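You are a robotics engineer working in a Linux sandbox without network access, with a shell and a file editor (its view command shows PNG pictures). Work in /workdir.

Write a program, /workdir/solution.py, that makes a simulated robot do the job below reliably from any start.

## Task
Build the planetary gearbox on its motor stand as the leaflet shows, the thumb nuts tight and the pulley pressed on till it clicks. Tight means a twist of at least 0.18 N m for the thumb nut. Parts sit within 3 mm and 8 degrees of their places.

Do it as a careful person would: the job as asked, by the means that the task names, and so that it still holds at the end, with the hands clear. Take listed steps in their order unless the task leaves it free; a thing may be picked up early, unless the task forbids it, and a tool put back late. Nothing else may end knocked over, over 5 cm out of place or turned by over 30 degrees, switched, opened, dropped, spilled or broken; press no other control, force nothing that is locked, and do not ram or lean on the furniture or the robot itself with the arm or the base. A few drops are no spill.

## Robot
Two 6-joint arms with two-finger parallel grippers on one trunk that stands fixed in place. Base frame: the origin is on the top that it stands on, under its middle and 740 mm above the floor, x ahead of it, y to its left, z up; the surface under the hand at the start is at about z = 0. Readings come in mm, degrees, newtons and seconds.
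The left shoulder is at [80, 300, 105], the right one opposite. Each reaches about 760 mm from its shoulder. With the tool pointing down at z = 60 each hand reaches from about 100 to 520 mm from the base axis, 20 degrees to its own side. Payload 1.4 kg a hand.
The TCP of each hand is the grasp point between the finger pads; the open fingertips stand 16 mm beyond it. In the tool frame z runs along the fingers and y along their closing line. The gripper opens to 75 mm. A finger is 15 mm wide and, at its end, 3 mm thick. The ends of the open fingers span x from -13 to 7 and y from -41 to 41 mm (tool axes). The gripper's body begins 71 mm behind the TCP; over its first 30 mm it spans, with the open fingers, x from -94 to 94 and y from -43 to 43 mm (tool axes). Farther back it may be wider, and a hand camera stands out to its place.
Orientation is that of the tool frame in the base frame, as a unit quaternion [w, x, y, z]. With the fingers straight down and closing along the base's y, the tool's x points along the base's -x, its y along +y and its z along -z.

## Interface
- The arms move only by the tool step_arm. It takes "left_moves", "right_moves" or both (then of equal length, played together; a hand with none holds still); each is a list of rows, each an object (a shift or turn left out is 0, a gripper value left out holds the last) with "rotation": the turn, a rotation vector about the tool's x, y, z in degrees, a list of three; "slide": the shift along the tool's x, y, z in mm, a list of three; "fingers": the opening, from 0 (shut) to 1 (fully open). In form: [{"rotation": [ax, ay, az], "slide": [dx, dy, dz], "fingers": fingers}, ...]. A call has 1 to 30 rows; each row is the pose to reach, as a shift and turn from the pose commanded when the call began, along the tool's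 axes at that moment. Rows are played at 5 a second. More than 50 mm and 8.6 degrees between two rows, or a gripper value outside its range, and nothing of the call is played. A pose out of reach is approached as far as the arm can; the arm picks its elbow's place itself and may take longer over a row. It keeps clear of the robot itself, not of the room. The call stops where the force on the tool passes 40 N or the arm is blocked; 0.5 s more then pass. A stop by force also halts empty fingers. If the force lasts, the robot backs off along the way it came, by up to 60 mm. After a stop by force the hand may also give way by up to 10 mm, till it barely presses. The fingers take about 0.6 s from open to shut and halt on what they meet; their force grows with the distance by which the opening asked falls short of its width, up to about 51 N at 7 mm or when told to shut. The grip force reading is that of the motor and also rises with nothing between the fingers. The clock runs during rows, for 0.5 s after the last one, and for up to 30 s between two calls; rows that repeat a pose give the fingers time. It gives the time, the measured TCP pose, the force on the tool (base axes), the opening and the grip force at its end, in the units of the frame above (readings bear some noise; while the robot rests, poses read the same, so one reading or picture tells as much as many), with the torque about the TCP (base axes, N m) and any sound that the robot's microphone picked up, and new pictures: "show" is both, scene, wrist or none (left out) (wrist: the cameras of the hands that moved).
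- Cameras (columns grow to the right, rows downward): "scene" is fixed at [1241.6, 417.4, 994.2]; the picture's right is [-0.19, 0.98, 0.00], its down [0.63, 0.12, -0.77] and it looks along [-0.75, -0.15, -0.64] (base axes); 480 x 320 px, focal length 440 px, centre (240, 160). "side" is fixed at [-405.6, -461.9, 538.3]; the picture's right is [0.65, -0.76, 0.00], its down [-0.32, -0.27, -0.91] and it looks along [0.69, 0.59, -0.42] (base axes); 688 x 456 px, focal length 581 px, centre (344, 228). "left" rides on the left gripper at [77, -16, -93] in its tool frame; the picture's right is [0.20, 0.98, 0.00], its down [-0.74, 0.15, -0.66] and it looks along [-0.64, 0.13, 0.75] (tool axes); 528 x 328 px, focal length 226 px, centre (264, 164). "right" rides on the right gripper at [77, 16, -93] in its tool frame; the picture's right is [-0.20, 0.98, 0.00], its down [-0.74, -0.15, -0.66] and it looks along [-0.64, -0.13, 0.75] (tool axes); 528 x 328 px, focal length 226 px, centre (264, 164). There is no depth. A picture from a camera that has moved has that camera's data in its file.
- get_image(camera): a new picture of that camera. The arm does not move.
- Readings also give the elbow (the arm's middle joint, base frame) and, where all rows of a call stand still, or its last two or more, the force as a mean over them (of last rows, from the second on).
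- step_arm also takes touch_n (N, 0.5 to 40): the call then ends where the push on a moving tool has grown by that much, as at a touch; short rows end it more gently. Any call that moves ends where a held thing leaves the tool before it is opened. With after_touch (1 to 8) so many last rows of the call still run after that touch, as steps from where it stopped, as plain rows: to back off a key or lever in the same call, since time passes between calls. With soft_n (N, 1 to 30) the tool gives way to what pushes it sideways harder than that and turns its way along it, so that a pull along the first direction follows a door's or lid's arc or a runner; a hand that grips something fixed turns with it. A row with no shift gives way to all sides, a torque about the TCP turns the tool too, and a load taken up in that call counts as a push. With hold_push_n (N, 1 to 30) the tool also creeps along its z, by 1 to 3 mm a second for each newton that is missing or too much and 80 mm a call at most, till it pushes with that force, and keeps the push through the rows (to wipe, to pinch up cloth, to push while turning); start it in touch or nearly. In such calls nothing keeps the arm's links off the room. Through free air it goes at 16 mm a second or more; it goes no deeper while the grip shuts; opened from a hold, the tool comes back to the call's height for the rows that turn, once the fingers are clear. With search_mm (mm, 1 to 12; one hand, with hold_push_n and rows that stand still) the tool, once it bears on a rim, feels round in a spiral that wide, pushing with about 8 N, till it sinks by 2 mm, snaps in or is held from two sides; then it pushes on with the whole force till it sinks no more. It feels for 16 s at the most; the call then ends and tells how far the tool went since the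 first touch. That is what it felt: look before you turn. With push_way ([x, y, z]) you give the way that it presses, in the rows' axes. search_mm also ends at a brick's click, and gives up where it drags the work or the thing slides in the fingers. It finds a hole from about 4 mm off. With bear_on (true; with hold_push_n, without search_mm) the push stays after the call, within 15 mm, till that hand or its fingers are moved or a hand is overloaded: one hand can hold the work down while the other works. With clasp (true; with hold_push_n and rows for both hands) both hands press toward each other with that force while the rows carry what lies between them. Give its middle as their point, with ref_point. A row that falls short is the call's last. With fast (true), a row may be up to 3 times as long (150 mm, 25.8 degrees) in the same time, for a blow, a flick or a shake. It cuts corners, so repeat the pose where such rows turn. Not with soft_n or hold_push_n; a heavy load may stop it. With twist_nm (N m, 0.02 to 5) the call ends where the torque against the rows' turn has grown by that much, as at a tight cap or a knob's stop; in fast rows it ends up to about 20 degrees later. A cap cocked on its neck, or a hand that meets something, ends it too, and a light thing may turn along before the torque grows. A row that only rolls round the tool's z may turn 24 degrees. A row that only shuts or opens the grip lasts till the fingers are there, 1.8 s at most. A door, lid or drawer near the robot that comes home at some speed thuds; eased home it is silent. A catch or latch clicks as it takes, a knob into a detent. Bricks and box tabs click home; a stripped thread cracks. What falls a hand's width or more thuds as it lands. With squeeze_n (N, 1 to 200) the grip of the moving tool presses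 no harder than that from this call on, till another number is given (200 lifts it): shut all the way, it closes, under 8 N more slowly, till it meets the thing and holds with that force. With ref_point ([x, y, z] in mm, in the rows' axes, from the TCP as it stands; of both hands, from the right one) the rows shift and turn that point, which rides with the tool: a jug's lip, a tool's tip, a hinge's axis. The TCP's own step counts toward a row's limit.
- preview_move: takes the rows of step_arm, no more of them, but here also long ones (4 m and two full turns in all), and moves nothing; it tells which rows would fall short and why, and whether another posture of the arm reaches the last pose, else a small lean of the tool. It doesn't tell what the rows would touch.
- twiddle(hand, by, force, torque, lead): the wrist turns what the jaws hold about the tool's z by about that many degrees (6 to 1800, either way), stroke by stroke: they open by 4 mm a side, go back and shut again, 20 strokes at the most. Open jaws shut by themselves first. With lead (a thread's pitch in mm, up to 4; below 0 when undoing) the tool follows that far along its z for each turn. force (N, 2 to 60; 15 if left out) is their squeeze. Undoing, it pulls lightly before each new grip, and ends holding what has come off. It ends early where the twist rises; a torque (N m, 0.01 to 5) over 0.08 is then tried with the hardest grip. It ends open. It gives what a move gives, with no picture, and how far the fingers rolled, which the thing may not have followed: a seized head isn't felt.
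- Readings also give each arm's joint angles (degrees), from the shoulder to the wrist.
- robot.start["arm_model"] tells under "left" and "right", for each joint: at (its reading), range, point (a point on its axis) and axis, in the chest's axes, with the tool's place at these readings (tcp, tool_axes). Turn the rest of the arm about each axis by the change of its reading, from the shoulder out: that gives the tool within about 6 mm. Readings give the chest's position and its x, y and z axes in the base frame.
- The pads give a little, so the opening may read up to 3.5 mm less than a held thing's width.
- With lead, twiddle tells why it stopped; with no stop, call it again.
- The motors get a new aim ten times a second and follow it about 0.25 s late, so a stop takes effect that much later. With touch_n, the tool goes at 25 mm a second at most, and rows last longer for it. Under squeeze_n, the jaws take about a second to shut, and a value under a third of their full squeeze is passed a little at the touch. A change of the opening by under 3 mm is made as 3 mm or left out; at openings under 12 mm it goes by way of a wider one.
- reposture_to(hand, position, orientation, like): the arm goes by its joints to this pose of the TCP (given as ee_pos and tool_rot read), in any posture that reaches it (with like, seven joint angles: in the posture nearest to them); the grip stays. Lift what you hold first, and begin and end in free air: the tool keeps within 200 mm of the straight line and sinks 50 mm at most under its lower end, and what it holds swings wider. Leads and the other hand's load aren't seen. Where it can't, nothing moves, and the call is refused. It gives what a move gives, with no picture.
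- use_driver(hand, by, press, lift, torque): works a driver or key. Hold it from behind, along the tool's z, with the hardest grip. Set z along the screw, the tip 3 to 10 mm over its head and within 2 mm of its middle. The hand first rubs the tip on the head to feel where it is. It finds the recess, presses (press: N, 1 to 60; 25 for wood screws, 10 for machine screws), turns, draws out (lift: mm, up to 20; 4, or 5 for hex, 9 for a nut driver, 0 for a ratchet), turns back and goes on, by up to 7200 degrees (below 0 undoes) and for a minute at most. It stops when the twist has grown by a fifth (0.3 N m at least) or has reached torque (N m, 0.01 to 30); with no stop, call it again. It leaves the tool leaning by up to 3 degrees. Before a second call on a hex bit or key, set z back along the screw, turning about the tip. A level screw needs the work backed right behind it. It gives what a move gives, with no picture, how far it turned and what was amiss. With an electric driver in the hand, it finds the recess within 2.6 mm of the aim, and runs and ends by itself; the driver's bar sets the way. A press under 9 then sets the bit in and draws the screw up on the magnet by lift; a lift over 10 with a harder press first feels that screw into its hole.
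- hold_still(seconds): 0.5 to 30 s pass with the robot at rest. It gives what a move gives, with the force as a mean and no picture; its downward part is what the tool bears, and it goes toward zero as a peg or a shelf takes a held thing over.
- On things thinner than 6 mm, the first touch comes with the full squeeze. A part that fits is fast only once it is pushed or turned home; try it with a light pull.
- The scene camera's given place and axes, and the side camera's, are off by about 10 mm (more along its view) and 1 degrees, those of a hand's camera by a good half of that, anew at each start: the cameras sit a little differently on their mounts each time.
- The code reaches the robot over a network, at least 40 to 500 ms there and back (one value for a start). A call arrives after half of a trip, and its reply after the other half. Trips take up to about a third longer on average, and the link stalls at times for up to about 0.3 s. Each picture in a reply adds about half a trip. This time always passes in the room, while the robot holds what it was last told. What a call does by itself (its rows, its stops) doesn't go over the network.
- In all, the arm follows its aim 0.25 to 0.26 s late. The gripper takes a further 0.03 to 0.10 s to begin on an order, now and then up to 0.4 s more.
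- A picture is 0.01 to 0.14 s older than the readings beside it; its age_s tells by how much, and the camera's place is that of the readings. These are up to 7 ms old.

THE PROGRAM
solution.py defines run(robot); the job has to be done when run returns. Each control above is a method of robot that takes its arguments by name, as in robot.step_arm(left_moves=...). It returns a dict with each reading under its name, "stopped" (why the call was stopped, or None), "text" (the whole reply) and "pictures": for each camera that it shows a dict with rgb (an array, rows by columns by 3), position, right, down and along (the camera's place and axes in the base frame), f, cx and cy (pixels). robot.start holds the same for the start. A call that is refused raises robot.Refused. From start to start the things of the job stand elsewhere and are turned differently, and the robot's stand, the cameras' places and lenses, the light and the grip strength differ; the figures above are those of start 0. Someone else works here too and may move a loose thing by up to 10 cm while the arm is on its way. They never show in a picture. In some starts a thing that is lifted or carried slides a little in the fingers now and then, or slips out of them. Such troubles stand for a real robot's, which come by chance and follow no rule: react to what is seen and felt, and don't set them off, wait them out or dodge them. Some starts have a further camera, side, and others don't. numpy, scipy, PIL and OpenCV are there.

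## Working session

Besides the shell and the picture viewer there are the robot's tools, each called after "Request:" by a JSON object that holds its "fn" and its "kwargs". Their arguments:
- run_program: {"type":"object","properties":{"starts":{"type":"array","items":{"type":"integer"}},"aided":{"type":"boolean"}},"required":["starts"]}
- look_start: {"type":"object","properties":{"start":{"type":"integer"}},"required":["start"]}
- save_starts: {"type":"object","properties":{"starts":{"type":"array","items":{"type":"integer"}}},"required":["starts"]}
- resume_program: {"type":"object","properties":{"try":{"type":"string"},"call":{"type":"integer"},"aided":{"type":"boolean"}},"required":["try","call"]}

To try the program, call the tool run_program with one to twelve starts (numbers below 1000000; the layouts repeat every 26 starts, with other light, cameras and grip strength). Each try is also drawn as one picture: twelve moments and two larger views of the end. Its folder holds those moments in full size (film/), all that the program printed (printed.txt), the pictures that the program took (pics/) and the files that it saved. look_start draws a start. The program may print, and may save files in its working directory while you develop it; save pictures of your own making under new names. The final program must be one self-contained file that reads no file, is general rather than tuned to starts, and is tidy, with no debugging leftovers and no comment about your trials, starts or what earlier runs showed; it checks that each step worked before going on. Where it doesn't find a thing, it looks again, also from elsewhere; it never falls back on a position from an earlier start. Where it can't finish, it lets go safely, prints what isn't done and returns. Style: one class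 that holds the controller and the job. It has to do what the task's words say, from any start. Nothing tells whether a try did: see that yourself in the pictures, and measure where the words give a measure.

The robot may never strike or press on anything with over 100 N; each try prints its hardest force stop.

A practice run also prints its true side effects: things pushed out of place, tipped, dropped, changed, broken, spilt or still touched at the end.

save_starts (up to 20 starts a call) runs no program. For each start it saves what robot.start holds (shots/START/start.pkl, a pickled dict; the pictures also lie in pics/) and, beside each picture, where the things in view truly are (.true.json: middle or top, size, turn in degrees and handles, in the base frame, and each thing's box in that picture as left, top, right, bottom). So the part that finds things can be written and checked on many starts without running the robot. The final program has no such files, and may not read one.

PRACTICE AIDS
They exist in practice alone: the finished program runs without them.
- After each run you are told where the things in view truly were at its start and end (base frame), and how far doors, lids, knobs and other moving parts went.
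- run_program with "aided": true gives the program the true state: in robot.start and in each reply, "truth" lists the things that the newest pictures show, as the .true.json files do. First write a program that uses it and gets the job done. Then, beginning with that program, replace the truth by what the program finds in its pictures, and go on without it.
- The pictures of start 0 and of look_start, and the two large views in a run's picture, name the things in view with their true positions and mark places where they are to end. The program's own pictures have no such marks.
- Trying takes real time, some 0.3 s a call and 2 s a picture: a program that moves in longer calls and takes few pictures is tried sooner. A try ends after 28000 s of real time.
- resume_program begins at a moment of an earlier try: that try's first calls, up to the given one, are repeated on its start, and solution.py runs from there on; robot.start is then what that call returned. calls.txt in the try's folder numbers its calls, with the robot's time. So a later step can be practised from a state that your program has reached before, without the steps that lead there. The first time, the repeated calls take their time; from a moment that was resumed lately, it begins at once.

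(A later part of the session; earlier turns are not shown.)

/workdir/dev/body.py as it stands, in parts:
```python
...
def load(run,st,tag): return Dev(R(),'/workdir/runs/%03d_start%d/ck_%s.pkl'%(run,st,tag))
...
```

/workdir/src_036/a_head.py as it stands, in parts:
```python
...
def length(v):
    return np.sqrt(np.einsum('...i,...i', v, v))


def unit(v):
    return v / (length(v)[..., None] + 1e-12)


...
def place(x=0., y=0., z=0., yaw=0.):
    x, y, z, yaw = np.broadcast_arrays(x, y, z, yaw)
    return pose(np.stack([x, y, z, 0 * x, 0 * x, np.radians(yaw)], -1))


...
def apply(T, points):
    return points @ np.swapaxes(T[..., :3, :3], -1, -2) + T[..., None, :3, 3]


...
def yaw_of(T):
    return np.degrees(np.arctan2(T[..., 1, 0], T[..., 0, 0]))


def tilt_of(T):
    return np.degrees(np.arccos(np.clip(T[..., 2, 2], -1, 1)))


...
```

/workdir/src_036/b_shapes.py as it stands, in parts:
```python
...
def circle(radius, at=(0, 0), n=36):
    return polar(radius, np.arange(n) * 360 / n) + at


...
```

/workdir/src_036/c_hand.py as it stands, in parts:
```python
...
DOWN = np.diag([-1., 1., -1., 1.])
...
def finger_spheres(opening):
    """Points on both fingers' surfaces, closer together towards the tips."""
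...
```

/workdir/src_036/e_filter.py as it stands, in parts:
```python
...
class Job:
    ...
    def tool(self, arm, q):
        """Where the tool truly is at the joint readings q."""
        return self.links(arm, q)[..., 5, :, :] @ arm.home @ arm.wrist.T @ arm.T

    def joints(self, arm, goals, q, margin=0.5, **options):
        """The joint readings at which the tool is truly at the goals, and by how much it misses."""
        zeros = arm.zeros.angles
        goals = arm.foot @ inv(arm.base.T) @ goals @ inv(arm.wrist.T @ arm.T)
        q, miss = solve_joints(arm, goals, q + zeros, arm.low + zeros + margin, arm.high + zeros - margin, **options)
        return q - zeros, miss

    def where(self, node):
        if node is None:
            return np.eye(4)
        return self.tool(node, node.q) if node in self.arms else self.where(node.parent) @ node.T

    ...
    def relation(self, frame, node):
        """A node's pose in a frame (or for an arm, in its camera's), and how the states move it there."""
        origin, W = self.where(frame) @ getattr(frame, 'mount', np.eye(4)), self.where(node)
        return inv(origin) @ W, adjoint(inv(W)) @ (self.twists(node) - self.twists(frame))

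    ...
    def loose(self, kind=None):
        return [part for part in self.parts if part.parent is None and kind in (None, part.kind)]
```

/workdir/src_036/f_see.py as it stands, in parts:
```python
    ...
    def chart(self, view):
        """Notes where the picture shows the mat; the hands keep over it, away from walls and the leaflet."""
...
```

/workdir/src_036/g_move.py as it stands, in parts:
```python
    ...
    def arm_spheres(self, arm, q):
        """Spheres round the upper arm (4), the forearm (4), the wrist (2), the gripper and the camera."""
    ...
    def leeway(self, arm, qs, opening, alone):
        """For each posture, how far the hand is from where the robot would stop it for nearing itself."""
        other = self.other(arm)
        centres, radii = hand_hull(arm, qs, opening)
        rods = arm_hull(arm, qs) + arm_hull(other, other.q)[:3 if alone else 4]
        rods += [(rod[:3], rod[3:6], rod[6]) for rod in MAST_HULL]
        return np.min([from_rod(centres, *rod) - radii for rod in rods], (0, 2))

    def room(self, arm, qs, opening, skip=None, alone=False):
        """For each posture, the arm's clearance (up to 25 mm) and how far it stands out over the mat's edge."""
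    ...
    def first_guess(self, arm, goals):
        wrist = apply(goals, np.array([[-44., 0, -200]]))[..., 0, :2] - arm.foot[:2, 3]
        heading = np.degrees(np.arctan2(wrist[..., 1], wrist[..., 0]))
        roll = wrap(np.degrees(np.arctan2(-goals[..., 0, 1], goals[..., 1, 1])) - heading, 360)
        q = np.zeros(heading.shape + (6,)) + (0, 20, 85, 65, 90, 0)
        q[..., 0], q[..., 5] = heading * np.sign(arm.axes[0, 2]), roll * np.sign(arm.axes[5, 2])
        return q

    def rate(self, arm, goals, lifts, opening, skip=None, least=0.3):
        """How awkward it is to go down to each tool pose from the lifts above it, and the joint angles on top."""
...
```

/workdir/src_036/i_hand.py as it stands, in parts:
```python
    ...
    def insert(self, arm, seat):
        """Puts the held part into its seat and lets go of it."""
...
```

View /workdir/start0/pics/000_side.png

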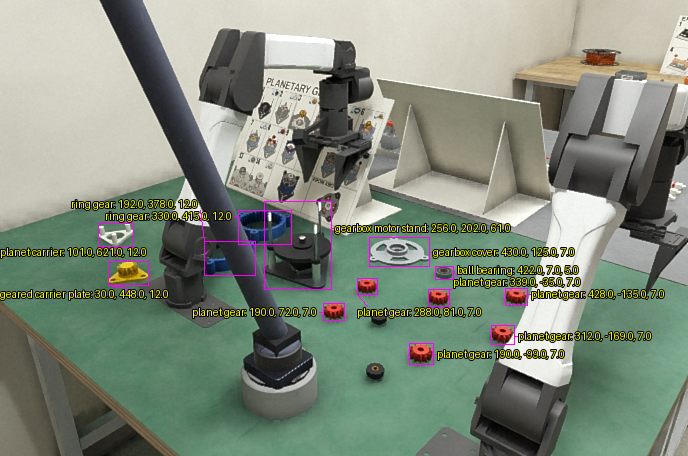

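```bash
cd /workdir && grep -v "head pan" runs/036_start34/printed.txt | awk '/^== 09/{f=1} f' | cut -c1-250 | head -70; grep -n "no clear way" -B6 runs/036_start34/printed.txt runs/036_start29/printed.txt | grep -v "head pan" | cut -c1-200; cat dev/body.py | head -30
```

```text
== 09 call 312 t=728 real 970 cpu 93
  TRUE stand [235.87 -15.59] 160.0 carr(0.4 -0.1 56.0 y-58 t0) sun(0.7 0.7 61.0 y6 t0) plan(-29.7 -0.8 61.0 y12 t0) ring(0.6 0.8 56.0 y-0 t0) gear(0.3 -0.7 75.0 y-57 t0) carr(0.7 -1.3 79.0 y-59 t0) plan(16.6 -25.5 61.0 y12 t0) plan(14.5 27.0 61.0 y14
== fail2 call 313 t=732 real 973 cpu 96
Step 10 (planet): no clear way was found for the left arm.
  grasp planet right at [-104.  -43.] cost 12.5 tilt 45 direct False q [135.  -5. 133.  35. 129.  63.]
    width 32.5 inhand [-1.17  0.93 -0.72 -0.12  0.25  0.29]
   look 112 BAD ['planet 0.22 c1.00 s0 e0.3 x1.3']
  grasp planet left at [141. 102.] cost 0.7 tilt 0 direct True q [ 56.  -7. 132.  52.  89.  68.]
    width 32.5 inhand [ 0.26  0.74 -0.79 -0.19  0.01 -0.19]
    #353 line up [-0.15  0.36 22.54 -0.03 -0.04 -0.07] true [ 0.15  1.6  23.7  -0.85]
    #354 sink 13.7 [-1.02  2.59 17.85  0.44  0.61 -0.39] 
    #355 wriggle [ 1.   -0.79 12.68 -0.88 -0.58 -0.34] 
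    #356 sink 4.7 [-0.29  0.4   4.28 -0.24 -0.06  0.18] 
    #357 sink -3.0 [-0.92  0.84 -0.6  -0.05  0.22  0.18] 
   look 117 BAD ['planet 0.28 c1.00 s1 e0.3 x1.4']
    #358 seen [-0.6  -0.18 -0.32  0.09  0.33  0.23] true [ 0.26  0.11  0.7  -0.85]
   look 118 BAD ['planet 0.26 c1.00 s1 e0.2 x1.3']
    #362 free [-0.5  -0.08 -0.26  0.21  0.36 -0.04] true [ 0.26  0.11  0.7  -0.85]
  TRUE stand [235.87 -15.59] 160.0 carr(0.0 0.8 56.0 y-58 t0) sun(0.7 0.7 61.0 y5 t0) plan(-29.7 -0.8 61.0 y12 t0) plan(14.8 26.1 84.0 y-14 t0) ring(0.6 0.8 56.0 y-0 t0) gear(-0.0 0.2 75.0 y-57 t0) carr(0.5 -0.5 79.0 y-58 t0) plan(16.2 -24.5 61.0 y13
== 10 call 362 t=850 real 1351 cpu 105
  TRUE stand [235.87 -15.59] 160.0 carr(0.0 0.8 56.0 y-58 t0) sun(0.7 0.7 61.0 y5 t0) plan(-29.7 -0.8 61.0 y12 t0) plan(14.8 26.1 84.0 y-14 t0) ring(0.6 0.8 56.0 y-0 t0) gear(-0.0 0.2 75.0 y-57 t0) carr(0.5 -0.5 79.0 y-58 t0) plan(16.2 -24.5 61.0 y13
== fail3 call 362 t=850 real 1351 cpu 106
Step 11 (planet): the planet is out of reach.
   look 119 BAD ['planet 0.26 c1.00 s0 e0.2 x1.2']
  TRUE stand [235.87 -15.59] 160.0 carr(0.0 0.8 56.0 y-58 t0) sun(0.7 0.7 61.0 y5 t0) plan(-29.7 -0.8 61.0 y12 t0) plan(14.8 26.1 84.0 y-14 t0) ring(0.6 0.8 56.0 y-0 t0) gear(-0.0 0.2 75.0 y-57 t0) carr(0.5 -0.5 79.0 y-58 t0) plan(16.2 -24.5 61.0 y13
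== fail4 call 365 t=854 real 1356 cpu 107
Step 11 (planet): the planet is out of reach.
  TRUE stand [235.87 -15.59] 160.0 carr(0.0 0.8 56.0 y-58 t0) sun(0.7 0.7 61.0 y5 t0) plan(-29.7 -0.8 61.0 y12 t0) plan(14.8 26.1 84.0 y-14 t0) ring(0.6 0.8 56.0 y-0 t0) gear(-0.0 0.2 75.0 y-57 t0) carr(0.5 -0.5 79.0 y-58 t0) plan(16.2 -24.5 61.0 y13
== fail5 call 368 t=858 real 1361 cpu 108
Step 11 (planet): the planet is out of reach.
   look 121 BAD ['planet 0.28 c1.00 s0 e0.2 x1.1']
  TRUE stand [235.87 -15.59] 160.0 carr(0.0 0.8 56.0 y-58 t0) sun(0.7 0.7 61.0 y5 t0) plan(-29.7 -0.8 61.0 y12 t0) plan(14.8 26.1 84.0 y-14 t0) ring(0.6 0.8 56.0 y-0 t0) gear(-0.0 0.2 75.0 y-57 t0) carr(0.5 -0.5 79.0 y-58 t0) plan(16.2 -24.5 61.0 y13
== fail6 call 371 t=862 real 1365 cpu 109
Step 11 (planet): the planet is out of reach.
   look 122 BAD ['planet 0.30 c1.00 s0 e0.2 x1.1']
  TRUE stand [235.87 -15.59] 160.0 carr(0.0 0.8 56.0 y-58 t0) sun(0.7 0.7 61.0 y5 t0) plan(-29.7 -0.8 61.0 y12 t0) plan(14.8 26.1 84.0 y-14 t0) ring(0.6 0.8 56.0 y-0 t0) gear(-0.0 0.2 75.0 y-57 t0) carr(0.5 -0.5 79.0 y-58 t0) plan(16.2 -24.5 61.0 y13
== fail7 call 374 t=866 real 1369 cpu 111
Step 11 (planet): the planet is out of reach.
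   look 123 BAD ['planet 0.28 c1.00 s0 e0.2 x1.1']
  TRUE stand [235.87 -15.59] 160.0 carr(0.0 0.8 56.0 y-58 t0) sun(0.7 0.7 61.0 y5 t0) plan(-29.7 -0.8 61.0 y12 t0) plan(14.8 26.1 84.0 y-14 t0) ring(0.6 0.8 56.0 y-0 t0) gear(-0.0 0.2 75.0 y-57 t0) carr(0.5 -0.5 79.0 y-58 t0) plan(16.2 -24.5 61.0 y13
== fail8 call 377 t=869 real 1373 cpu 112
Step 11 (planet): the planet is out of reach.
   look 124 BAD ['planet 0.28 c1.00 s0 e0.2 x1.1']
  TRUE stand [235.87 -15.59] 160.0 carr(0.0 0.8 56.0 y-58 t0) sun(0.7 0.7 61.0 y5 t0) plan(-29.7 -0.8 61.0 y12 t0) plan(14.8 26.1 84.0 y-14 t0) ring(0.6 0.8 56.0 y-0 t0) gear(-0.0 0.2 75.0 y-57 t0) carr(0.5 -0.5 79.0 y-58 t0) plan(16.2 -24.5 61.0 y13
== fail9 call 380 t=873 real 1378 cpu 113
Step 11 (planet): the planet is out of reach.
   look 125 BAD ['planet 0.28 c1.00 s1 e0.2 x1.0']
  TRUE stand [235.87 -15.59] 160.0 carr(0.0 0.8 56.0 y-58 t0) sun(0.7 0.7 61.0 y5 t0) plan(-29.7 -0.8 61.0 y12 t0) plan(14.8 26.1 84.0 y-14 t0) ring(0.6 0.8 56.0 y-0 t0) gear(-0.0 0.2 75.0 y-57 t0) carr(0.5 -0.5 79.0 y-58 t0) plan(16.2 -24.5 61.0 y13
== fail10 call 383 t=877 real 1382 cpu 114
Step 11 (planet): the planet is out of reach.
  TRUE stand [235.87 -15.59] 160.0 carr(0.0 0.8 56.0 y-58 t0) sun(0.7 0.7 61.0 y5 t0) plan(-29.7 -0.8 61.0 y12 t0) plan(14.8 26.1 84.0 y-14 t0) ring(0.6 0.8 56.0 y-0 t0) gear(-0.0 0.2 75.0 y-57 t0) carr(0.5 -0.5 79.0 y-58 t0) plan(16.2 -24.5 61.0 y13
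== end call 386 t=881 real 1386 cpu 114
Not done: planet, ring, output plate, cover, nut, nut, nut, bearing, pulley.
  TRUE stand [235.87 -15.59] 160.0 carr(0.0 0.8 56.0 y-58 t0) sun(0.7 0.7 61.0 y5 t0) plan(-29.7 -0.8 61.0 y12 t0) plan(14.8 26.1 84.0 y-14 t0) ring(0.6 0.8 56.0 y-0 t0) gear(-0.0 0.2 75.0 y-57 t0) carr(0.5 -0.5 79.0 y-58 t0) plan(16.2 -24.5 61.0 y13
END built 10 real 1616
runs/036_start34/printed.txt-120-    #308 seen [-0.78  0.37 -0.24  0.39  0.2   0.01] true [-0.57 -0.83  0.7   0.09]
runs/036_start34/printed.txt-121-    #312 free [-0.84  0.03 -0.46 -0.03  0.34  0.45] true [-0.57 -0.83  0.7   0.09]
runs/036_start34/printed.txt-122-  TRUE stand [235.87 -15.59] 160.0 carr(0.4 -0.1 56.0 y-58 t0) sun(0.7 0.7 61.0 y6 t0) plan(-29.7 -0.8 61.0 y12 t0) ring(0.6 0.8 56.0 y-0 t0) gear(0.3 -0.7 75.0 y-57 t
runs/036_start34/printed.txt-123-== 09 call 312 t=728 real 970 cpu 93
runs/036_start34/printed.txt-124-  TRUE stand [235.87 -15.59] 160.0 carr(0.4 -0.1 56.0 y-58 t0) sun(0.7 0.7 61.0 y6 t0) plan(-29.7 -0.8 61.0 y12 t0) ring(0.6 0.8 56.0 y-0 t0) gear(0.3 -0.7 75.0 y-57 t
runs/036_start34/printed.txt-125-== fail2 call 313 t=732 real 973 cpu 96
runs/036_start34/printed.txt:126:Step 10 (planet): no clear way was found for the left arm.
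--
runs/036_start29/printed.txt-113-    #259 seen [-0.57  0.79 -0.33  0.4  -0.46 -0.91] true [-0.7   0.2   0.7  -1.27]
runs/036_start29/printed.txt-114-    #263 free [-0.36  0.56 -0.52 -0.01 -0.42 -0.77] true [-0.7   0.2   0.7  -1.27]
runs/036_start29/printed.txt-115-  TRUE stand [ 210.27 -179.46] 142.0 carr(-2.0 -0.4 79.0 y-60 t0) sun(-0.9 -0.0 61.0 y4 t0) plan(14.4 25.9 61.0 y10 t0) plan(14.4 -26.1 61.0 y12 t0) ring(0.4 0.1 56.0 
runs/036_start29/printed.txt-116-== 09 call 263 t=579 real 964 cpu 73
runs/036_start29/printed.txt-117-  TRUE stand [ 210.27 -179.46] 142.0 carr(-2.0 -0.4 79.0 y-60 t0) sun(-0.9 -0.0 61.0 y4 t0) plan(14.4 25.9 61.0 y10 t0) plan(14.4 -26.1 61.0 y12 t0) ring(0.4 0.1 56.0 
runs/036_start29/printed.txt-118-== fail2 call 267 t=589 real 971 cpu 77
runs/036_start29/printed.txt:119:Step 10 (planet): no clear way was found for the right arm.
runs/036_start29/printed.txt-120-  TRUE stand [ 210.27 -179.46] 142.0 carr(-2.0 -0.4 79.0 y-60 t0) sun(-0.9 -0.0 61.0 y4 t0) plan(14.4 25.9 61.0 y10 t0) plan(14.4 -26.1 61.0 y12 t0) ring(0.4 0.1 56.0 
runs/036_start29/printed.txt-121-== fail3 call 270 t=594 real 975 cpu 81
runs/036_start29/printed.txt:122:Step 10 (planet): no clear way was found for the right arm.
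import sys; sys.path.insert(0,'/workdir/dev')
from devjob import *
import re
class R: 
    start={}; Refused=Exception
def load(run,st,tag): return Dev(R(),'/workdir/runs/%03d_start%d/ck_%s.pkl'%(run,st,tag))
def data(st,run=33):
    j=load(run,st,'probe'); arm=j.arms[st%2]; P=pickle.load(open('/workdir/runs/%03d_start%d/probe.pkl'%(run,st),'rb'))
    free,pairs=[],[]
    for op,path,text,oq in P:
        m=re.search(r'fall short: row ([\d, ]+) \(row (\d+): ([^;]*);',text)
        n=int(m.group(2))-1 if m else len(path)
        free+=[(op,*q) for q in path[4:n]]
        if m and 'body' in m.group(3) and 'joint' not in m.group(3) and n>5: pairs.append((op,*path[n-1],*path[n]))
    return j,arm,np.array(free),np.array(pairs)
if __name__=='__main__':
  for st in 0,1:
    j,arm,free,pairs=data(st); print(len(free),len(pairs))
    def dist(q,op):
        c,r=j.arm_spheres(arm,q); f=finger_spheres(round(op))[::3]; c=np.concatenate([c,apply(j.tool(arm,q),f[:,:3])],1); r=np.r_[r,f[:,3]]
        fx=j.fixed_spheres(arm); d=length(c[:,5:,None]-fx[:,:3])-r[5:,None]-fx[:,3]
        d2=length(c[:,10:,None]-c[:,None,:4])-r[10:,None]-32
        return np.c_[d[:,:,:3].min((1,2)),d[:,:,3:3+len(MAST)].min((1,2)),d[:,:,3+len(MAST):].min((1,2)),d2.min((1,2))]
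    for op in 14,47,75:
        p=pairs[pairs[:,0]==op]; D=dist((p[:,1:7]+p[:,7:])/2,op)
        for k,name in enumerate(('own','mast','other','upper')):
            i=D.argmin(1)==k
            if i.any(): print(op,name,i.sum(),np.percentile(D[i,k],[0,5,25,50,75,95,100]).round())
```

View /workdir/runs/036_start34/film.png

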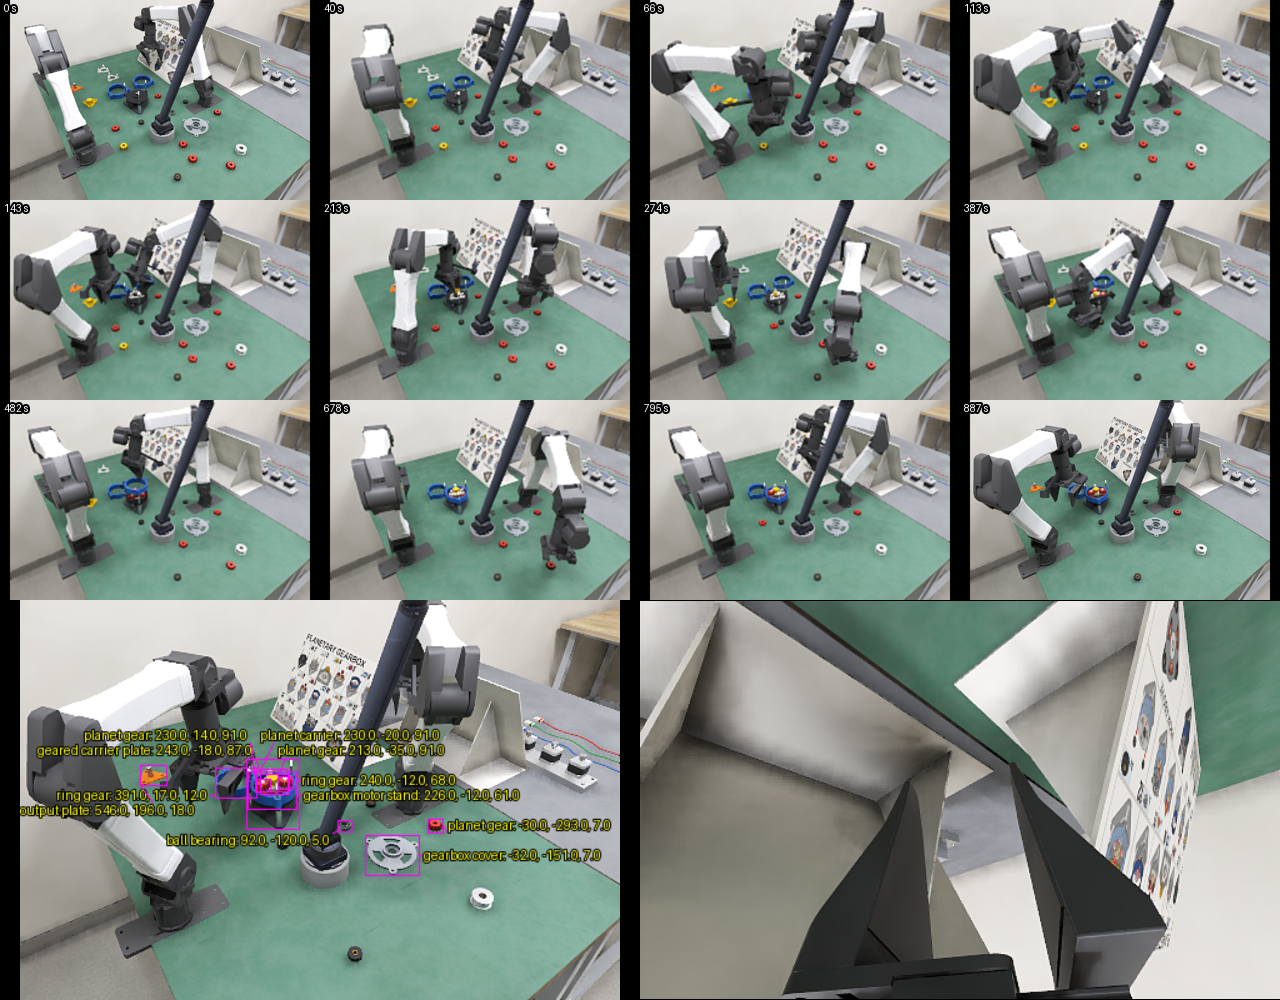

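```bash
cd /workdir && cat > /tmp/a.py <<'E'
import sys; sys.path.insert(0,'/workdir/dev')
from body import *
def chartpic(j,name):
    im=np.zeros(j.mat.shape+(3,),np.uint8); im[j.off_mat<0]=(60,120,60); im[j.mat]=(80,200,80); im[(j.sharpness>0.2)&~j.mat&(j.off_mat>0)]=(60,60,160)
    im=cv2.resize(im,None,fx=5,fy=5,interpolation=cv2.INTER_NEAREST)
    P=lambda p:(int((p[1]+1100)/2),int((p[0]+700)/2))
    for a in j.arms:
        c,r=j.arm_spheres(a,a.q)
        for x,y in zip(c,r): cv2.circle(im,P(x),int(y/2),(255,255,255),1)
    for p in j.parts: cv2.circle(im,P(j.where(p)[:3,3]),int(p.shape.radius/2),(0,255,255),1)
    cv2.imwrite(name,im[::-1,::-1])
for tag in 'survey','01','02','03','04','05','06','07','08','09','10','end':
    j=load(36,34,tag); print(tag,[(a.q.round(),j.room(a,a.q[None],a.width)) for a in j.arms])
chartpic(j,'/tmp/chart.png')
print([(p.kind,p.T[:2,3].round()) for p in j.loose()])
E
python3 /tmp/a.py; grep -i "leaflet\|easel" shots/8/pics/*.true.json | head -3; python3 - <<'E'
import json,glob
for f in glob.glob('/workdir/shots/8/pics/*.true.json'):
    d=json.load(open(f)); d=d if isinstance(d,list) else d.get('things',d)
    print(f,sorted({t['name'] for t in d}))
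E
```

```text
survey [(array([80.,  6., 87., 75., 90., -0.]), (array([25.]), array([0.]))), (array([-40., -25., 112.,  82.,  89.,  -0.]), (array([25.]), array([0.])))]
01 [(array([ 60., -25., 112.,  81.,  90.,  -0.]), (array([25.]), array([0.]))), (array([ 47.,  -0., 110.,  54.,  63., -51.]), (array([14.06]), array([0.])))]
02 [(array([55., 19., 86., 71., 90., 79.]), (array([9.64]), array([0.]))), (array([136., -25., 112.,  82.,  91.,   1.]), (array([25.]), array([0.])))]
03 [(array([ -1., -25., 112.,  81.,  90.,  -1.]), (array([25.]), array([2.7]))), (array([54., 17., 90., 75., 87., 12.]), (array([10.07]), array([0.])))]
04 [(array([ -1., -25., 112.,  82.,  90.,  -1.]), (array([25.]), array([2.7]))), (array([45., 21., 84., 77., 87., 63.]), (array([8.65]), array([0.])))]
05 [(array([ -1., -25., 112.,  82.,  90.,  -1.]), (array([25.]), array([2.7]))), (array([ 64.,  26.,  76.,  79.,  87., -39.]), (array([10.32]), array([0.])))]
06 [(array([ -1., -25., 112.,  82.,  90.,  -1.]), (array([25.]), array([2.7]))), (array([47., 10., 96., 66., 89.,  9.]), (array([14.4]), array([0.])))]
07 [(array([59., 27., 69., 80., 89., 25.]), (array([17.42]), array([0.]))), (array([105., -25., 112.,  83.,  90.,   0.]), (array([25.]), array([0.])))]
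08 [(array([60., 23., 74., 79., 90., 39.]), (array([14.86]), array([0.]))), (array([105., -25., 112.,  82.,  90.,   0.]), (array([25.]), array([0.])))]
09 [(array([ -0., -25., 112.,  82.,  90.,  -0.]), (array([25.]), array([2.7]))), (array([ 60.,  19.,  80.,  75.,  80., -42.]), (array([15.34]), array([0.])))]
10 [(array([60., 18., 83., 77., 89., 99.]), (array([14.49]), array([0.]))), (array([-30., -27., 110.,  80.,  89.,  -0.]), (array([25.]), array([2.7])))]
end [(array([ 61.,  21.,  70.,  87.,  87., 100.]), (array([25.]), array([0.]))), (array([-30., -27., 110.,  80.,  89.,  -0.]), (array([25.]), array([2.7])))]
[('output plate', array([537., 192.])), ('ring', array([373.,  17.])), ('stand', array([225., -18.])), ('nut', array([98., 33.])), ('bearing', array([  82., -123.])), ('nut', array([-210.,   67.])), ('planet', array([ -38., -299.])), ('pulley', array([-248., -213.])), ('nut', array([ 108., -227.])), ('cover', array([ -49., -158.]))]
/workdir/shots/8/pics/000_side.true.json ['ball bearing', 'gearbox cover', 'gearbox motor stand', 'geared carrier plate', 'output plate', 'planet carrier', 'planet gear', 'ring gear', 'sun gear']
/workdir/shots/8/pics/000_scene.true.json ['ball bearing', 'gearbox cover', 'gearbox motor stand', 'geared carrier plate', 'output plate', 'planet carrier', 'planet gear', 'ring gear', 'sun gear']
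/workdir/shots/8/pics/000_right.true.json ['ball bearing', 'gearbox cover', 'gearbox motor stand', 'geared carrier plate', 'output plate', 'planet carrier', 'planet gear', 'ring gear', 'sun gear']
/workdir/shots/8/pics/000_left.true.json ['ball bearing', 'gearbox cover', 'gearbox motor stand', 'geared carrier plate', 'output plate', 'planet carrier', 'planet gear', 'ring gear', 'sun gear']
```

View /tmp/chart.png

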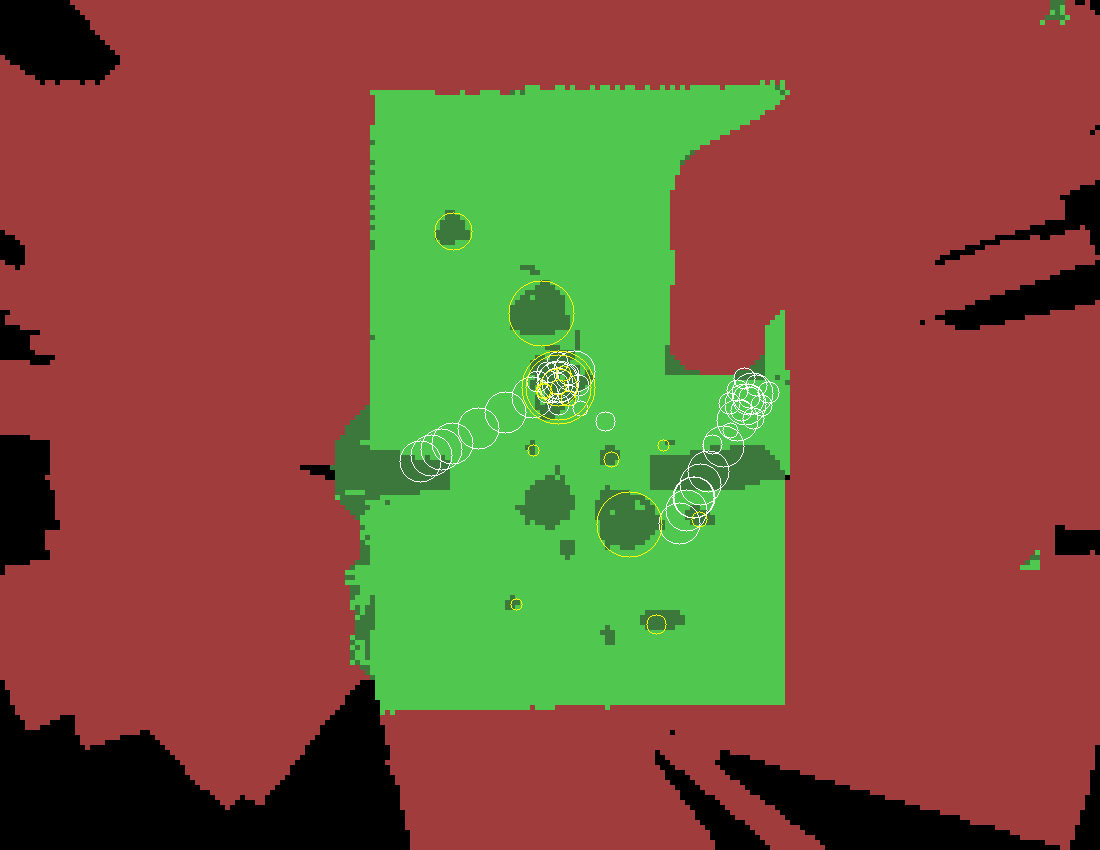

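```bash
cd /workdir && python3 - <<'E'
import cv2,numpy as np,glob
ims=[cv2.imread('shots/8/pics/000_%s.png'%n) for n in('scene','side')]
a=cv2.resize(ims[0],None,fx=2.5,fy=2.5,interpolation=cv2.INTER_CUBIC); b=cv2.resize(ims[1],None,fx=1200/ims[1].shape[1],fy=1200/ims[1].shape[1],interpolation=cv2.INTER_CUBIC)
print(ims[0].shape,ims[1].shape,1200/ims[1].shape[1])
cv2.imwrite('/tmp/e.png',np.vstack([a[:,:1200],b[:,:1200]]))
E
cat shots/8/pics/000_scene.json shots/8/pics/000_side.json
```

```text
(320, 480, 3) (456, 688, 3) 1.744186046511628
{"position": [707.4, 238.5, 978.5], "right": [-0.6313, 0.7755, 0.0], "down": [0.7004, 0.5702, -0.4294], "along": [-0.333, -0.2711, -0.9031], "f": 323.0, "cx": 240.0, "cy": 160.0, "age_s": 0.034}{"position": [-476.0, -353.7, 1264.7], "right": [0.3992, -0.9169, 0.0], "down": [-0.7773, -0.3384, -0.5303], "along": [0.4862, 0.2117, -0.8478], "f": 507.0, "cx": 344.0, "cy": 228.0, "age_s": 0.049}
```

View /tmp/e.png

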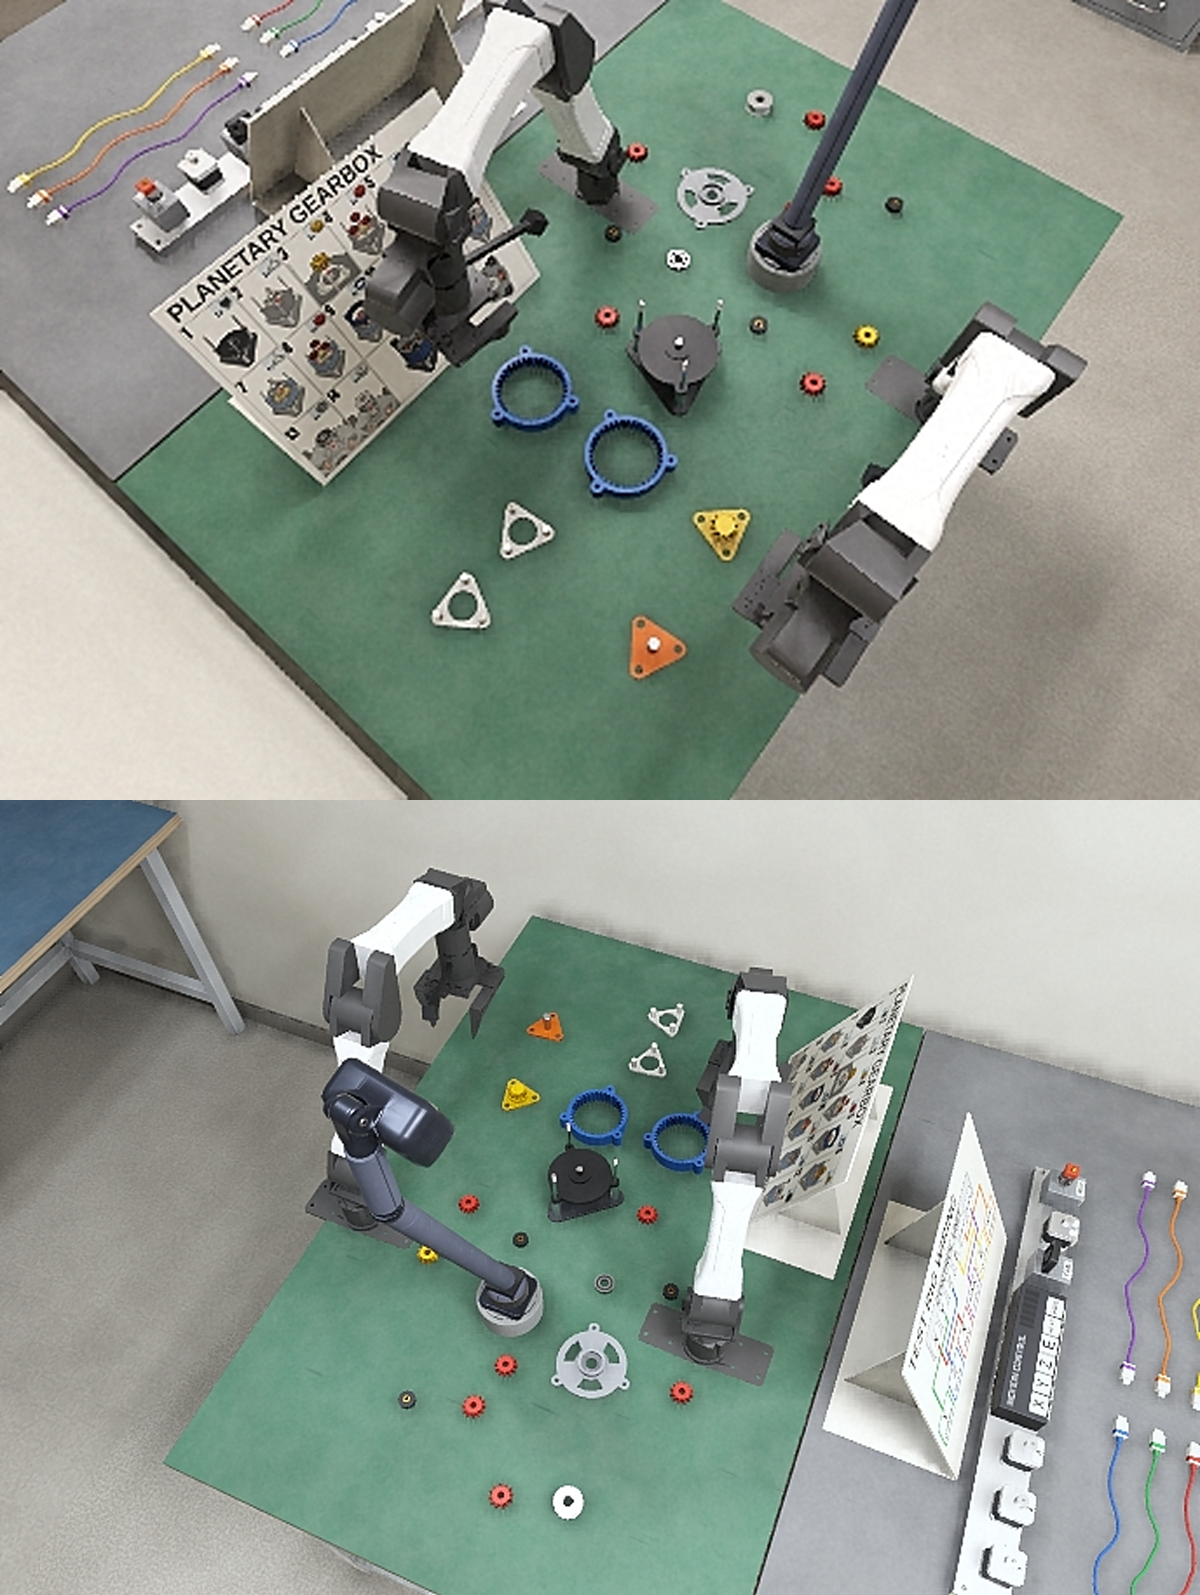

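```bash
cd /workdir && cat > /tmp/a.py <<'E'
import sys; sys.path.insert(0,'/workdir/dev')
from body import *
C=[json.load(open('/workdir/shots/8/pics/000_%s.json'%n)) for n in('scene','side')]
def ray(c,u,v): return np.array(c['position']),unit(np.array(c['along'])*c['f']+np.array(c['right'])*(u-c['cx'])+np.array(c['down'])*(v-c['cy']))
def tri(*rs):
    A=sum(np.eye(3)-np.outer(d,d) for p,d in rs); return np.linalg.solve(A,sum((np.eye(3)-np.outer(d,d))@p for p,d in rs))
def ground(r,z=0): return r[0]+r[1]*(z-r[0][2])/r[1][2]
top=tri(ray(C[0],60,125.2),ray(C[1],522.9,100.3)); print('top far',top)
print('top near',ground(ray(C[1],843/1.744,380/1.744),top[2]))
print('bottom far',ground(ray(C[0],323/2.5,484/2.5)),'near',ground(ray(C[0],540/2.5,272/2.5)),'foot near back',ground(ray(C[1],832/1.744,478/1.744)))
j=load(36,34,'end'); a=j.arms[1]; print(a.foot[:3,3],a.base.T[:3,3],a.low,a.high)
for q in [(0,-25,112,82,90,0),(0,-25,112,82,90,90),(0,-40,125,90,90,0),(0,-45,130,92,90,0),(0,-45,125,95,90,0),(0,-50,135,88,90,0),(0,0,75,72,90,0),(0,-25,70,60,90,0),(0,-25,70,88,90,0),(0,-40,80,88,90,0),(0,-50,100,88,90,0)]:
    q=np.array(q,float); c,r=j.arm_spheres(a,q); f=finger_spheres(47); c=np.vstack([c,apply(j.tool(a,q),f[:,:3])]); r=np.r_[r,f[:,3]]
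    rad=length(c[:,:2]-a.foot[:2,3])+r; low=c[:,2]-r
    print(q,'tcp',j.tool(a,q)[:3,3]-a.foot[:3,3],'tilt %.0f'%tilt_of(j.tool(a,q)@DOWN),'radius below 320: %.0f'%np.max(rad[low<320]),'all %.0f'%rad.max(),'room',j.room(a,q[None],47)[0],j.leeway(a,q[None],47,False))
E
python3 /tmp/a.py
```

```text
top far [ 661.48 -389.69  276.19]
top near [ 245.92 -393.37  276.19]
bottom far [ 662.4 -254.8    0. ] near [ 242.06 -252.61    0.  ] foot near back [ 258.43 -437.97    0.  ]
[  60.  -299.9    0. ] [  42.55 -303.61   -0.49] [-148.  -88.   10.  -88.    2. -118.] [173. 118. 175.  88. 178. 118.]
[  0. -25. 112.  82.  90.   0.] tcp [144.81  -4.71 174.9 ] tilt 14 radius below 320: 228 all 228 room [25.] [48.25]
[  0. -25. 112.  82.  90.  90.] tcp [188.62  39.06 184.62] tilt 14 radius below 320: 239 all 239 room [25.] [112.03]
[  0. -40. 125.  90.  90.   0.] tcp [ 58.5   -6.52 146.15] tilt 8 radius below 320: 212 all 212 room [6.25] [12.68]
[  0. -45. 130.  92.  90.   0.] tcp [ 33.03  -7.04 131.14] tilt 6 radius below 320: 229 all 229 room [-16.67] [-11.67]
[  0. -45. 125.  95.  90.   0.] tcp [ 33.49  -7.08 151.11] tilt 8 radius below 320: 229 all 229 room [-2.64] [2.36]
[  0. -50. 135.  88.  90.   0.] tcp [ 34.37  -6.97 113.43] tilt 10 radius below 320: 244 all 244 room [-24.79] [-19.79]
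[ 0.  0. 75. 72. 90.  0.] tcp [325.74  -0.99 271.15] tilt 36 radius below 320: 350 all 363 room [25.] [146.48]
[  0. -25.  70.  60.  90.   0.] tcp [243.72  -3.22 466.98] tilt 78 radius below 320: 153 all 261 room [25.] [190.8]
[  0. -25.  70.  88.  90.   0.] tcp [173.72  -4.53 372.55] tilt 50 radius below 320: 153 all 190 room [25.] [105.85]
[  0. -40.  80.  88.  90.   0.] tcp [111.99  -5.85 360.34] tilt 55 radius below 320: 212 all 212 room [25.] [95.89]
[  0. -50. 100.  88.  90.   0.] tcp [ 84.29  -6.26 278.2 ] tilt 45 radius below 320: 244 all 244 room [25.] [65.4]
```

```bash
cd /workdir && cat > /tmp/a.py <<'E'
import sys; sys.path.insert(0,'/workdir/dev')
from body import *
j=load(36,34,'fail3'); a=j.arms[1]; p=j.loose('planet')[0]; print(p.T[:2,3],p.sharpest,p.turn_known,yaw_of(p.T),[b.base.T[:3,3] for b in j.arms],a.zeros.angles)
T,J=j.relation(a.base,p); print(T[:3,3],np.sqrt(np.diag(J@j.covariance@J.T)))
hold=j.holds['planet'][0]; T0=p.T.copy()
for dx in 0,-4,-8,-12,-16,-25:
    p.T=place(dx)@T0; goals=p.T@hold.T
    out=[]
    for lifts in (0,),(0,hold.depth+5),(0,hold.depth+20):
        c,q=j.rate(a,goals,lifts,hold.opening,p); out.append((np.isfinite(c).sum(),round(c.min(),1)))
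    q,miss=j.joints(a,goals,j.first_guess(a,goals),margin=2.5); ok=miss<0.5
    cl=j.room(a,q[ok],hold.opening,p,True)[0]; lw=j.leeway(a,q[ok],hold.opening,True); k=np.argsort(-cl)[:3]
    print(dx,out,ok.sum(),[(q[ok][i].round(),hold.tilt[ok][i],cl[i].round(1),lw[i].round(1)) for i in k])
E
python3 /tmp/a.py; cat dev/mock.py
```

```text
[ -38.25 -299.4 ] 0.6600921448498224 False 5.129652200440567 [array([ 57.52, 298.16,  -4.64]), array([  42.62, -303.55,   -0.48])] [ 1.14  1.55 -0.18 -2.87  1.93  1.85]
[-80.82   4.31   2.5 ] [0.86 1.31 0.83 0.   0.   0.09]
0 [(np.int64(0), np.float64(inf)), (np.int64(0), np.float64(inf)), (np.int64(0), np.float64(inf))] 58 [(array([153.,  -2., 141.,  69.,  81.,  10.]), np.int64(-28), np.float64(-1.3), np.float64(3.7)), (array([153.,  -2., 141.,  68.,  81.,  10.]), np.int64(-28), np.float64(-1.8), np.float64(3.2)), (array([156., -18., 147.,  65.,  83.,  14.]), np.int64(-15), np.float64(-8.0), np.float64(-3.0))]
-4 [(np.int64(2), np.float64(7.5)), (np.int64(2), np.float64(7.5)), (np.int64(0), np.float64(inf))] 56 [(array([154.,  -1., 140.,  69.,  81.,  11.]), np.int64(-28), np.float64(1.5), np.float64(6.5)), (array([154.,  -1., 141.,  68.,  81.,  11.]), np.int64(-28), np.float64(1.1), np.float64(6.1)), (array([157., -17., 146.,  65.,  83.,  15.]), np.int64(-15), np.float64(-5.0), np.float64(-0.0))]
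-8 [(np.int64(2), np.float64(1.7)), (np.int64(2), np.float64(1.7)), (np.int64(1), np.float64(9.4))] 59 [(array([154.,  -1., 139.,  69.,  80.,  11.]), np.int64(-28), np.float64(4.4), np.float64(9.4)), (array([154.,  -0., 140.,  68.,  80.,  11.]), np.int64(-28), np.float64(4.0), np.float64(9.0)), (array([157., -16., 146.,  65.,  83.,  16.]), np.int64(-15), np.float64(-1.9), np.float64(3.1))]
-12 [(np.int64(4), np.float64(0.1)), (np.int64(2), np.float64(0.1)), (np.int64(2), np.float64(2.1))] 60 [(array([155.,   0., 139.,  69.,  80.,  12.]), np.int64(-28), np.float64(7.4), np.float64(12.4)), (array([155.,   1., 139.,  68.,  80.,  12.]), np.int64(-28), np.float64(6.9), np.float64(11.9)), (array([158., -15., 145.,  64.,  83.,  16.]), np.int64(-15), np.float64(1.2), np.float64(6.2))]
-16 [(np.int64(4), np.float64(0.1)), (np.int64(4), np.float64(0.1)), (np.int64(4), np.float64(0.1))] 62 [(array([155.,   1., 138.,  69.,  80.,  12.]), np.int64(-28), np.float64(10.3), np.float64(15.3)), (array([155.,   1., 138.,  68.,  80.,  12.]), np.int64(-28), np.float64(9.9), np.float64(14.9)), (array([158., -14., 144.,  64.,  83.,  17.]), np.int64(-15), np.float64(4.5), np.float64(9.5))]
-25 [(np.int64(6), np.float64(0.0)), (np.int64(4), np.float64(0.0)), (np.int64(4), np.float64(0.0))] 66 [(array([156.,   3., 136.,  69.,  80.,  13.]), np.int64(-28), np.float64(15.9), np.float64(22.0)), (array([159., -12., 142.,  64.,  82.,  18.]), np.int64(-15), np.float64(11.3), np.float64(16.3)), (array([156.,   3., 136.,  68.,  79.,  13.]), np.int64(-28), np.float64(9.9), np.float64(21.6))]
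import sys; sys.path.insert(0,'/workdir/dev')
from devjob import *
import glob
from scipy.spatial import ConvexHull
def layout(st):
    seen=[]
    for f in glob.glob('/workdir/shots/%d/pics/*.true.json'%st):
        for t in json.load(open(f))['things']:
            if t['name']!='leaflet' and not any(t['name']==u['name'] and t['centre']==u['centre'] for u in seen): seen.append(t)
    return truth_parts(seen)
class Robot:
    class Refused(Exception): pass
    def __init__(s,st):
        s.start=pickle.load(open('/workdir/shots/%d/start.pkl'%st,'rb')); s.r={k:v for k,v in s.start.items() if k not in('pictures','arm_model')}; s.t=0; s.n=0
    def step_arm(s,**k):
        j=s.j; r=dict(s.r); s.n+=1
        for a in j.arms:
            rows=k.get(a.side+'_moves')
            if not rows: continue
            assert len(rows)<=30; s.t+=0.2*len(rows)+0.9
            T0=a.command; prev=T0; q=a.q
            for row in rows:
                T=T0@pose(np.r_[row['slide'],np.radians(row['rotation'])]); g=gap(prev,T); prev=T; m=3 if k.get('fast') else 1
                assert length(g[:3])<=50*m and np.degrees(length(g[3:]))<=8.6*m
                q=solve_joints(a,T,q,a.low-12,a.high+5,rounds=2)[0]
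            if s.stuck: T=a.read; q=a.q
            x,y,z,w=Rotation.from_matrix(T[:3,:3]).as_quat(); r[a.side+'_ee_pos']=T[:3,3]; r[a.side+'_tool_rot']=[w,x,y,z]
            r[a.side+'_joint angles']=np.r_[q[:2],0,q[2:]]; r[a.side+'_moment']=[0,0,0.4]
            if 'fingers' in rows[-1]: r[a.side+'_width']=max(rows[-1]['fingers']*75,s.grip if rows[-1]['fingers']==0 else 0)
        r['stopped']=None; r['heard']='snap' if s.stuck else None; s.r=r; return r
    grip=0; stuck=False
class Mock(Job):
    def look(s,arm,view=None): return list(s.parts)
    def trace(s,tag,v=None):
        if tag.startswith('strokes'): s.log.append(tag[8:])
    def grasp(s,plan):
        s.robot.grip=plan.hold.width-1; s.log.append('%s:%s%d%s%s'%(plan.part.kind[:4],plan.arm.side[0],plan.hold.tilt[np.argmin(length(gap(plan.T,plan.hold.T)))],'' if plan.direct else '*','(%.0f)'%plan.cost if plan.cost>12 else '')); Job.grasp(s,plan)
    def press(s,arm,goal):
        s.glide(arm,goal); s.robot.stuck=True
        try: return Job.press(s,arm,goal)
        finally: s.robot.stuck=False; arm.command=arm.read
    def tighten(s,plan):
        p=s.pushing; s.pushing=lambda a,f:(np.zeros(6),1)
        try: return Job.tighten(s,plan)
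        finally: del s.pushing
    def look_elsewhere(s,*a,**k): return False
    def sink(s,arm,seat):
        Job.sink(s,arm,seat); s.glide(arm,s.over(arm,seat,seat.release),free=False)
    def push_home(s,seat):
        Job.push_home(s,seat)
def make(st,seed=0):
    rb=Robot(st); j=Mock(rb); rb.j=j; j.log=[]; L=layout(st); rng=np.random.default_rng(seed+st)
    for n,T,_ in L:
        p=j.add_part(n,T,None,(.1,.1,.05,.05,.05,.1))
        if n=='stand': j.stand=p
    pts=np.array([T[:2,3] for _,T,_ in L]+[a.foot[:2,3] for a in j.arms]); H=ConvexHull(pts).equations
    d=(GRID[...,:2]@H[:,:2].T+H[:,2]).max(-1); j.off_mat=d-110; j.mat=j.off_mat<0; j.sharpness[:]=1
    for kind,shape in j.shapes.items():
        while len(j.loose(kind))<shape.count:
            c=GRID[d<10]; c=c[rng.integers(len(c))]
            if all(length(c-p.T[:3,3])>p.shape.radius+shape.radius+35 for p in j.parts) and length(c)>100 and 110<min(length(c-a.foot[:3,3]) for a in j.arms)<620: j.add_part(kind,place(*c),None,(.1,.1,.05,.05,.05,.1))
    for a in j.arms: j.play(a,j.steps_between(a,a.q,j.drawn_in(a,a.q[0]),20,5),14)
    j.built=[j.stand]; return j
if __name__=='__main__':
    for st in map(int,sys.argv[1:]):
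        t0=time.time(); j=make(st)
        try:
            while len(j.built)<=19 and j.next_step(): pass
            j.withdraw()
        except Exception as e: traceback.print_exc(file=sys.stdout,limit=-2) if not isinstance(e,RuntimeError) else print('FAILED',e)
        print('== layout',st,'built',len(j.built)-1,'sim %.0f calls %d cpu %.0f'%(j.robot.t,j.robot.n,time.time()-t0),' '.join(j.log),flush=True)
```

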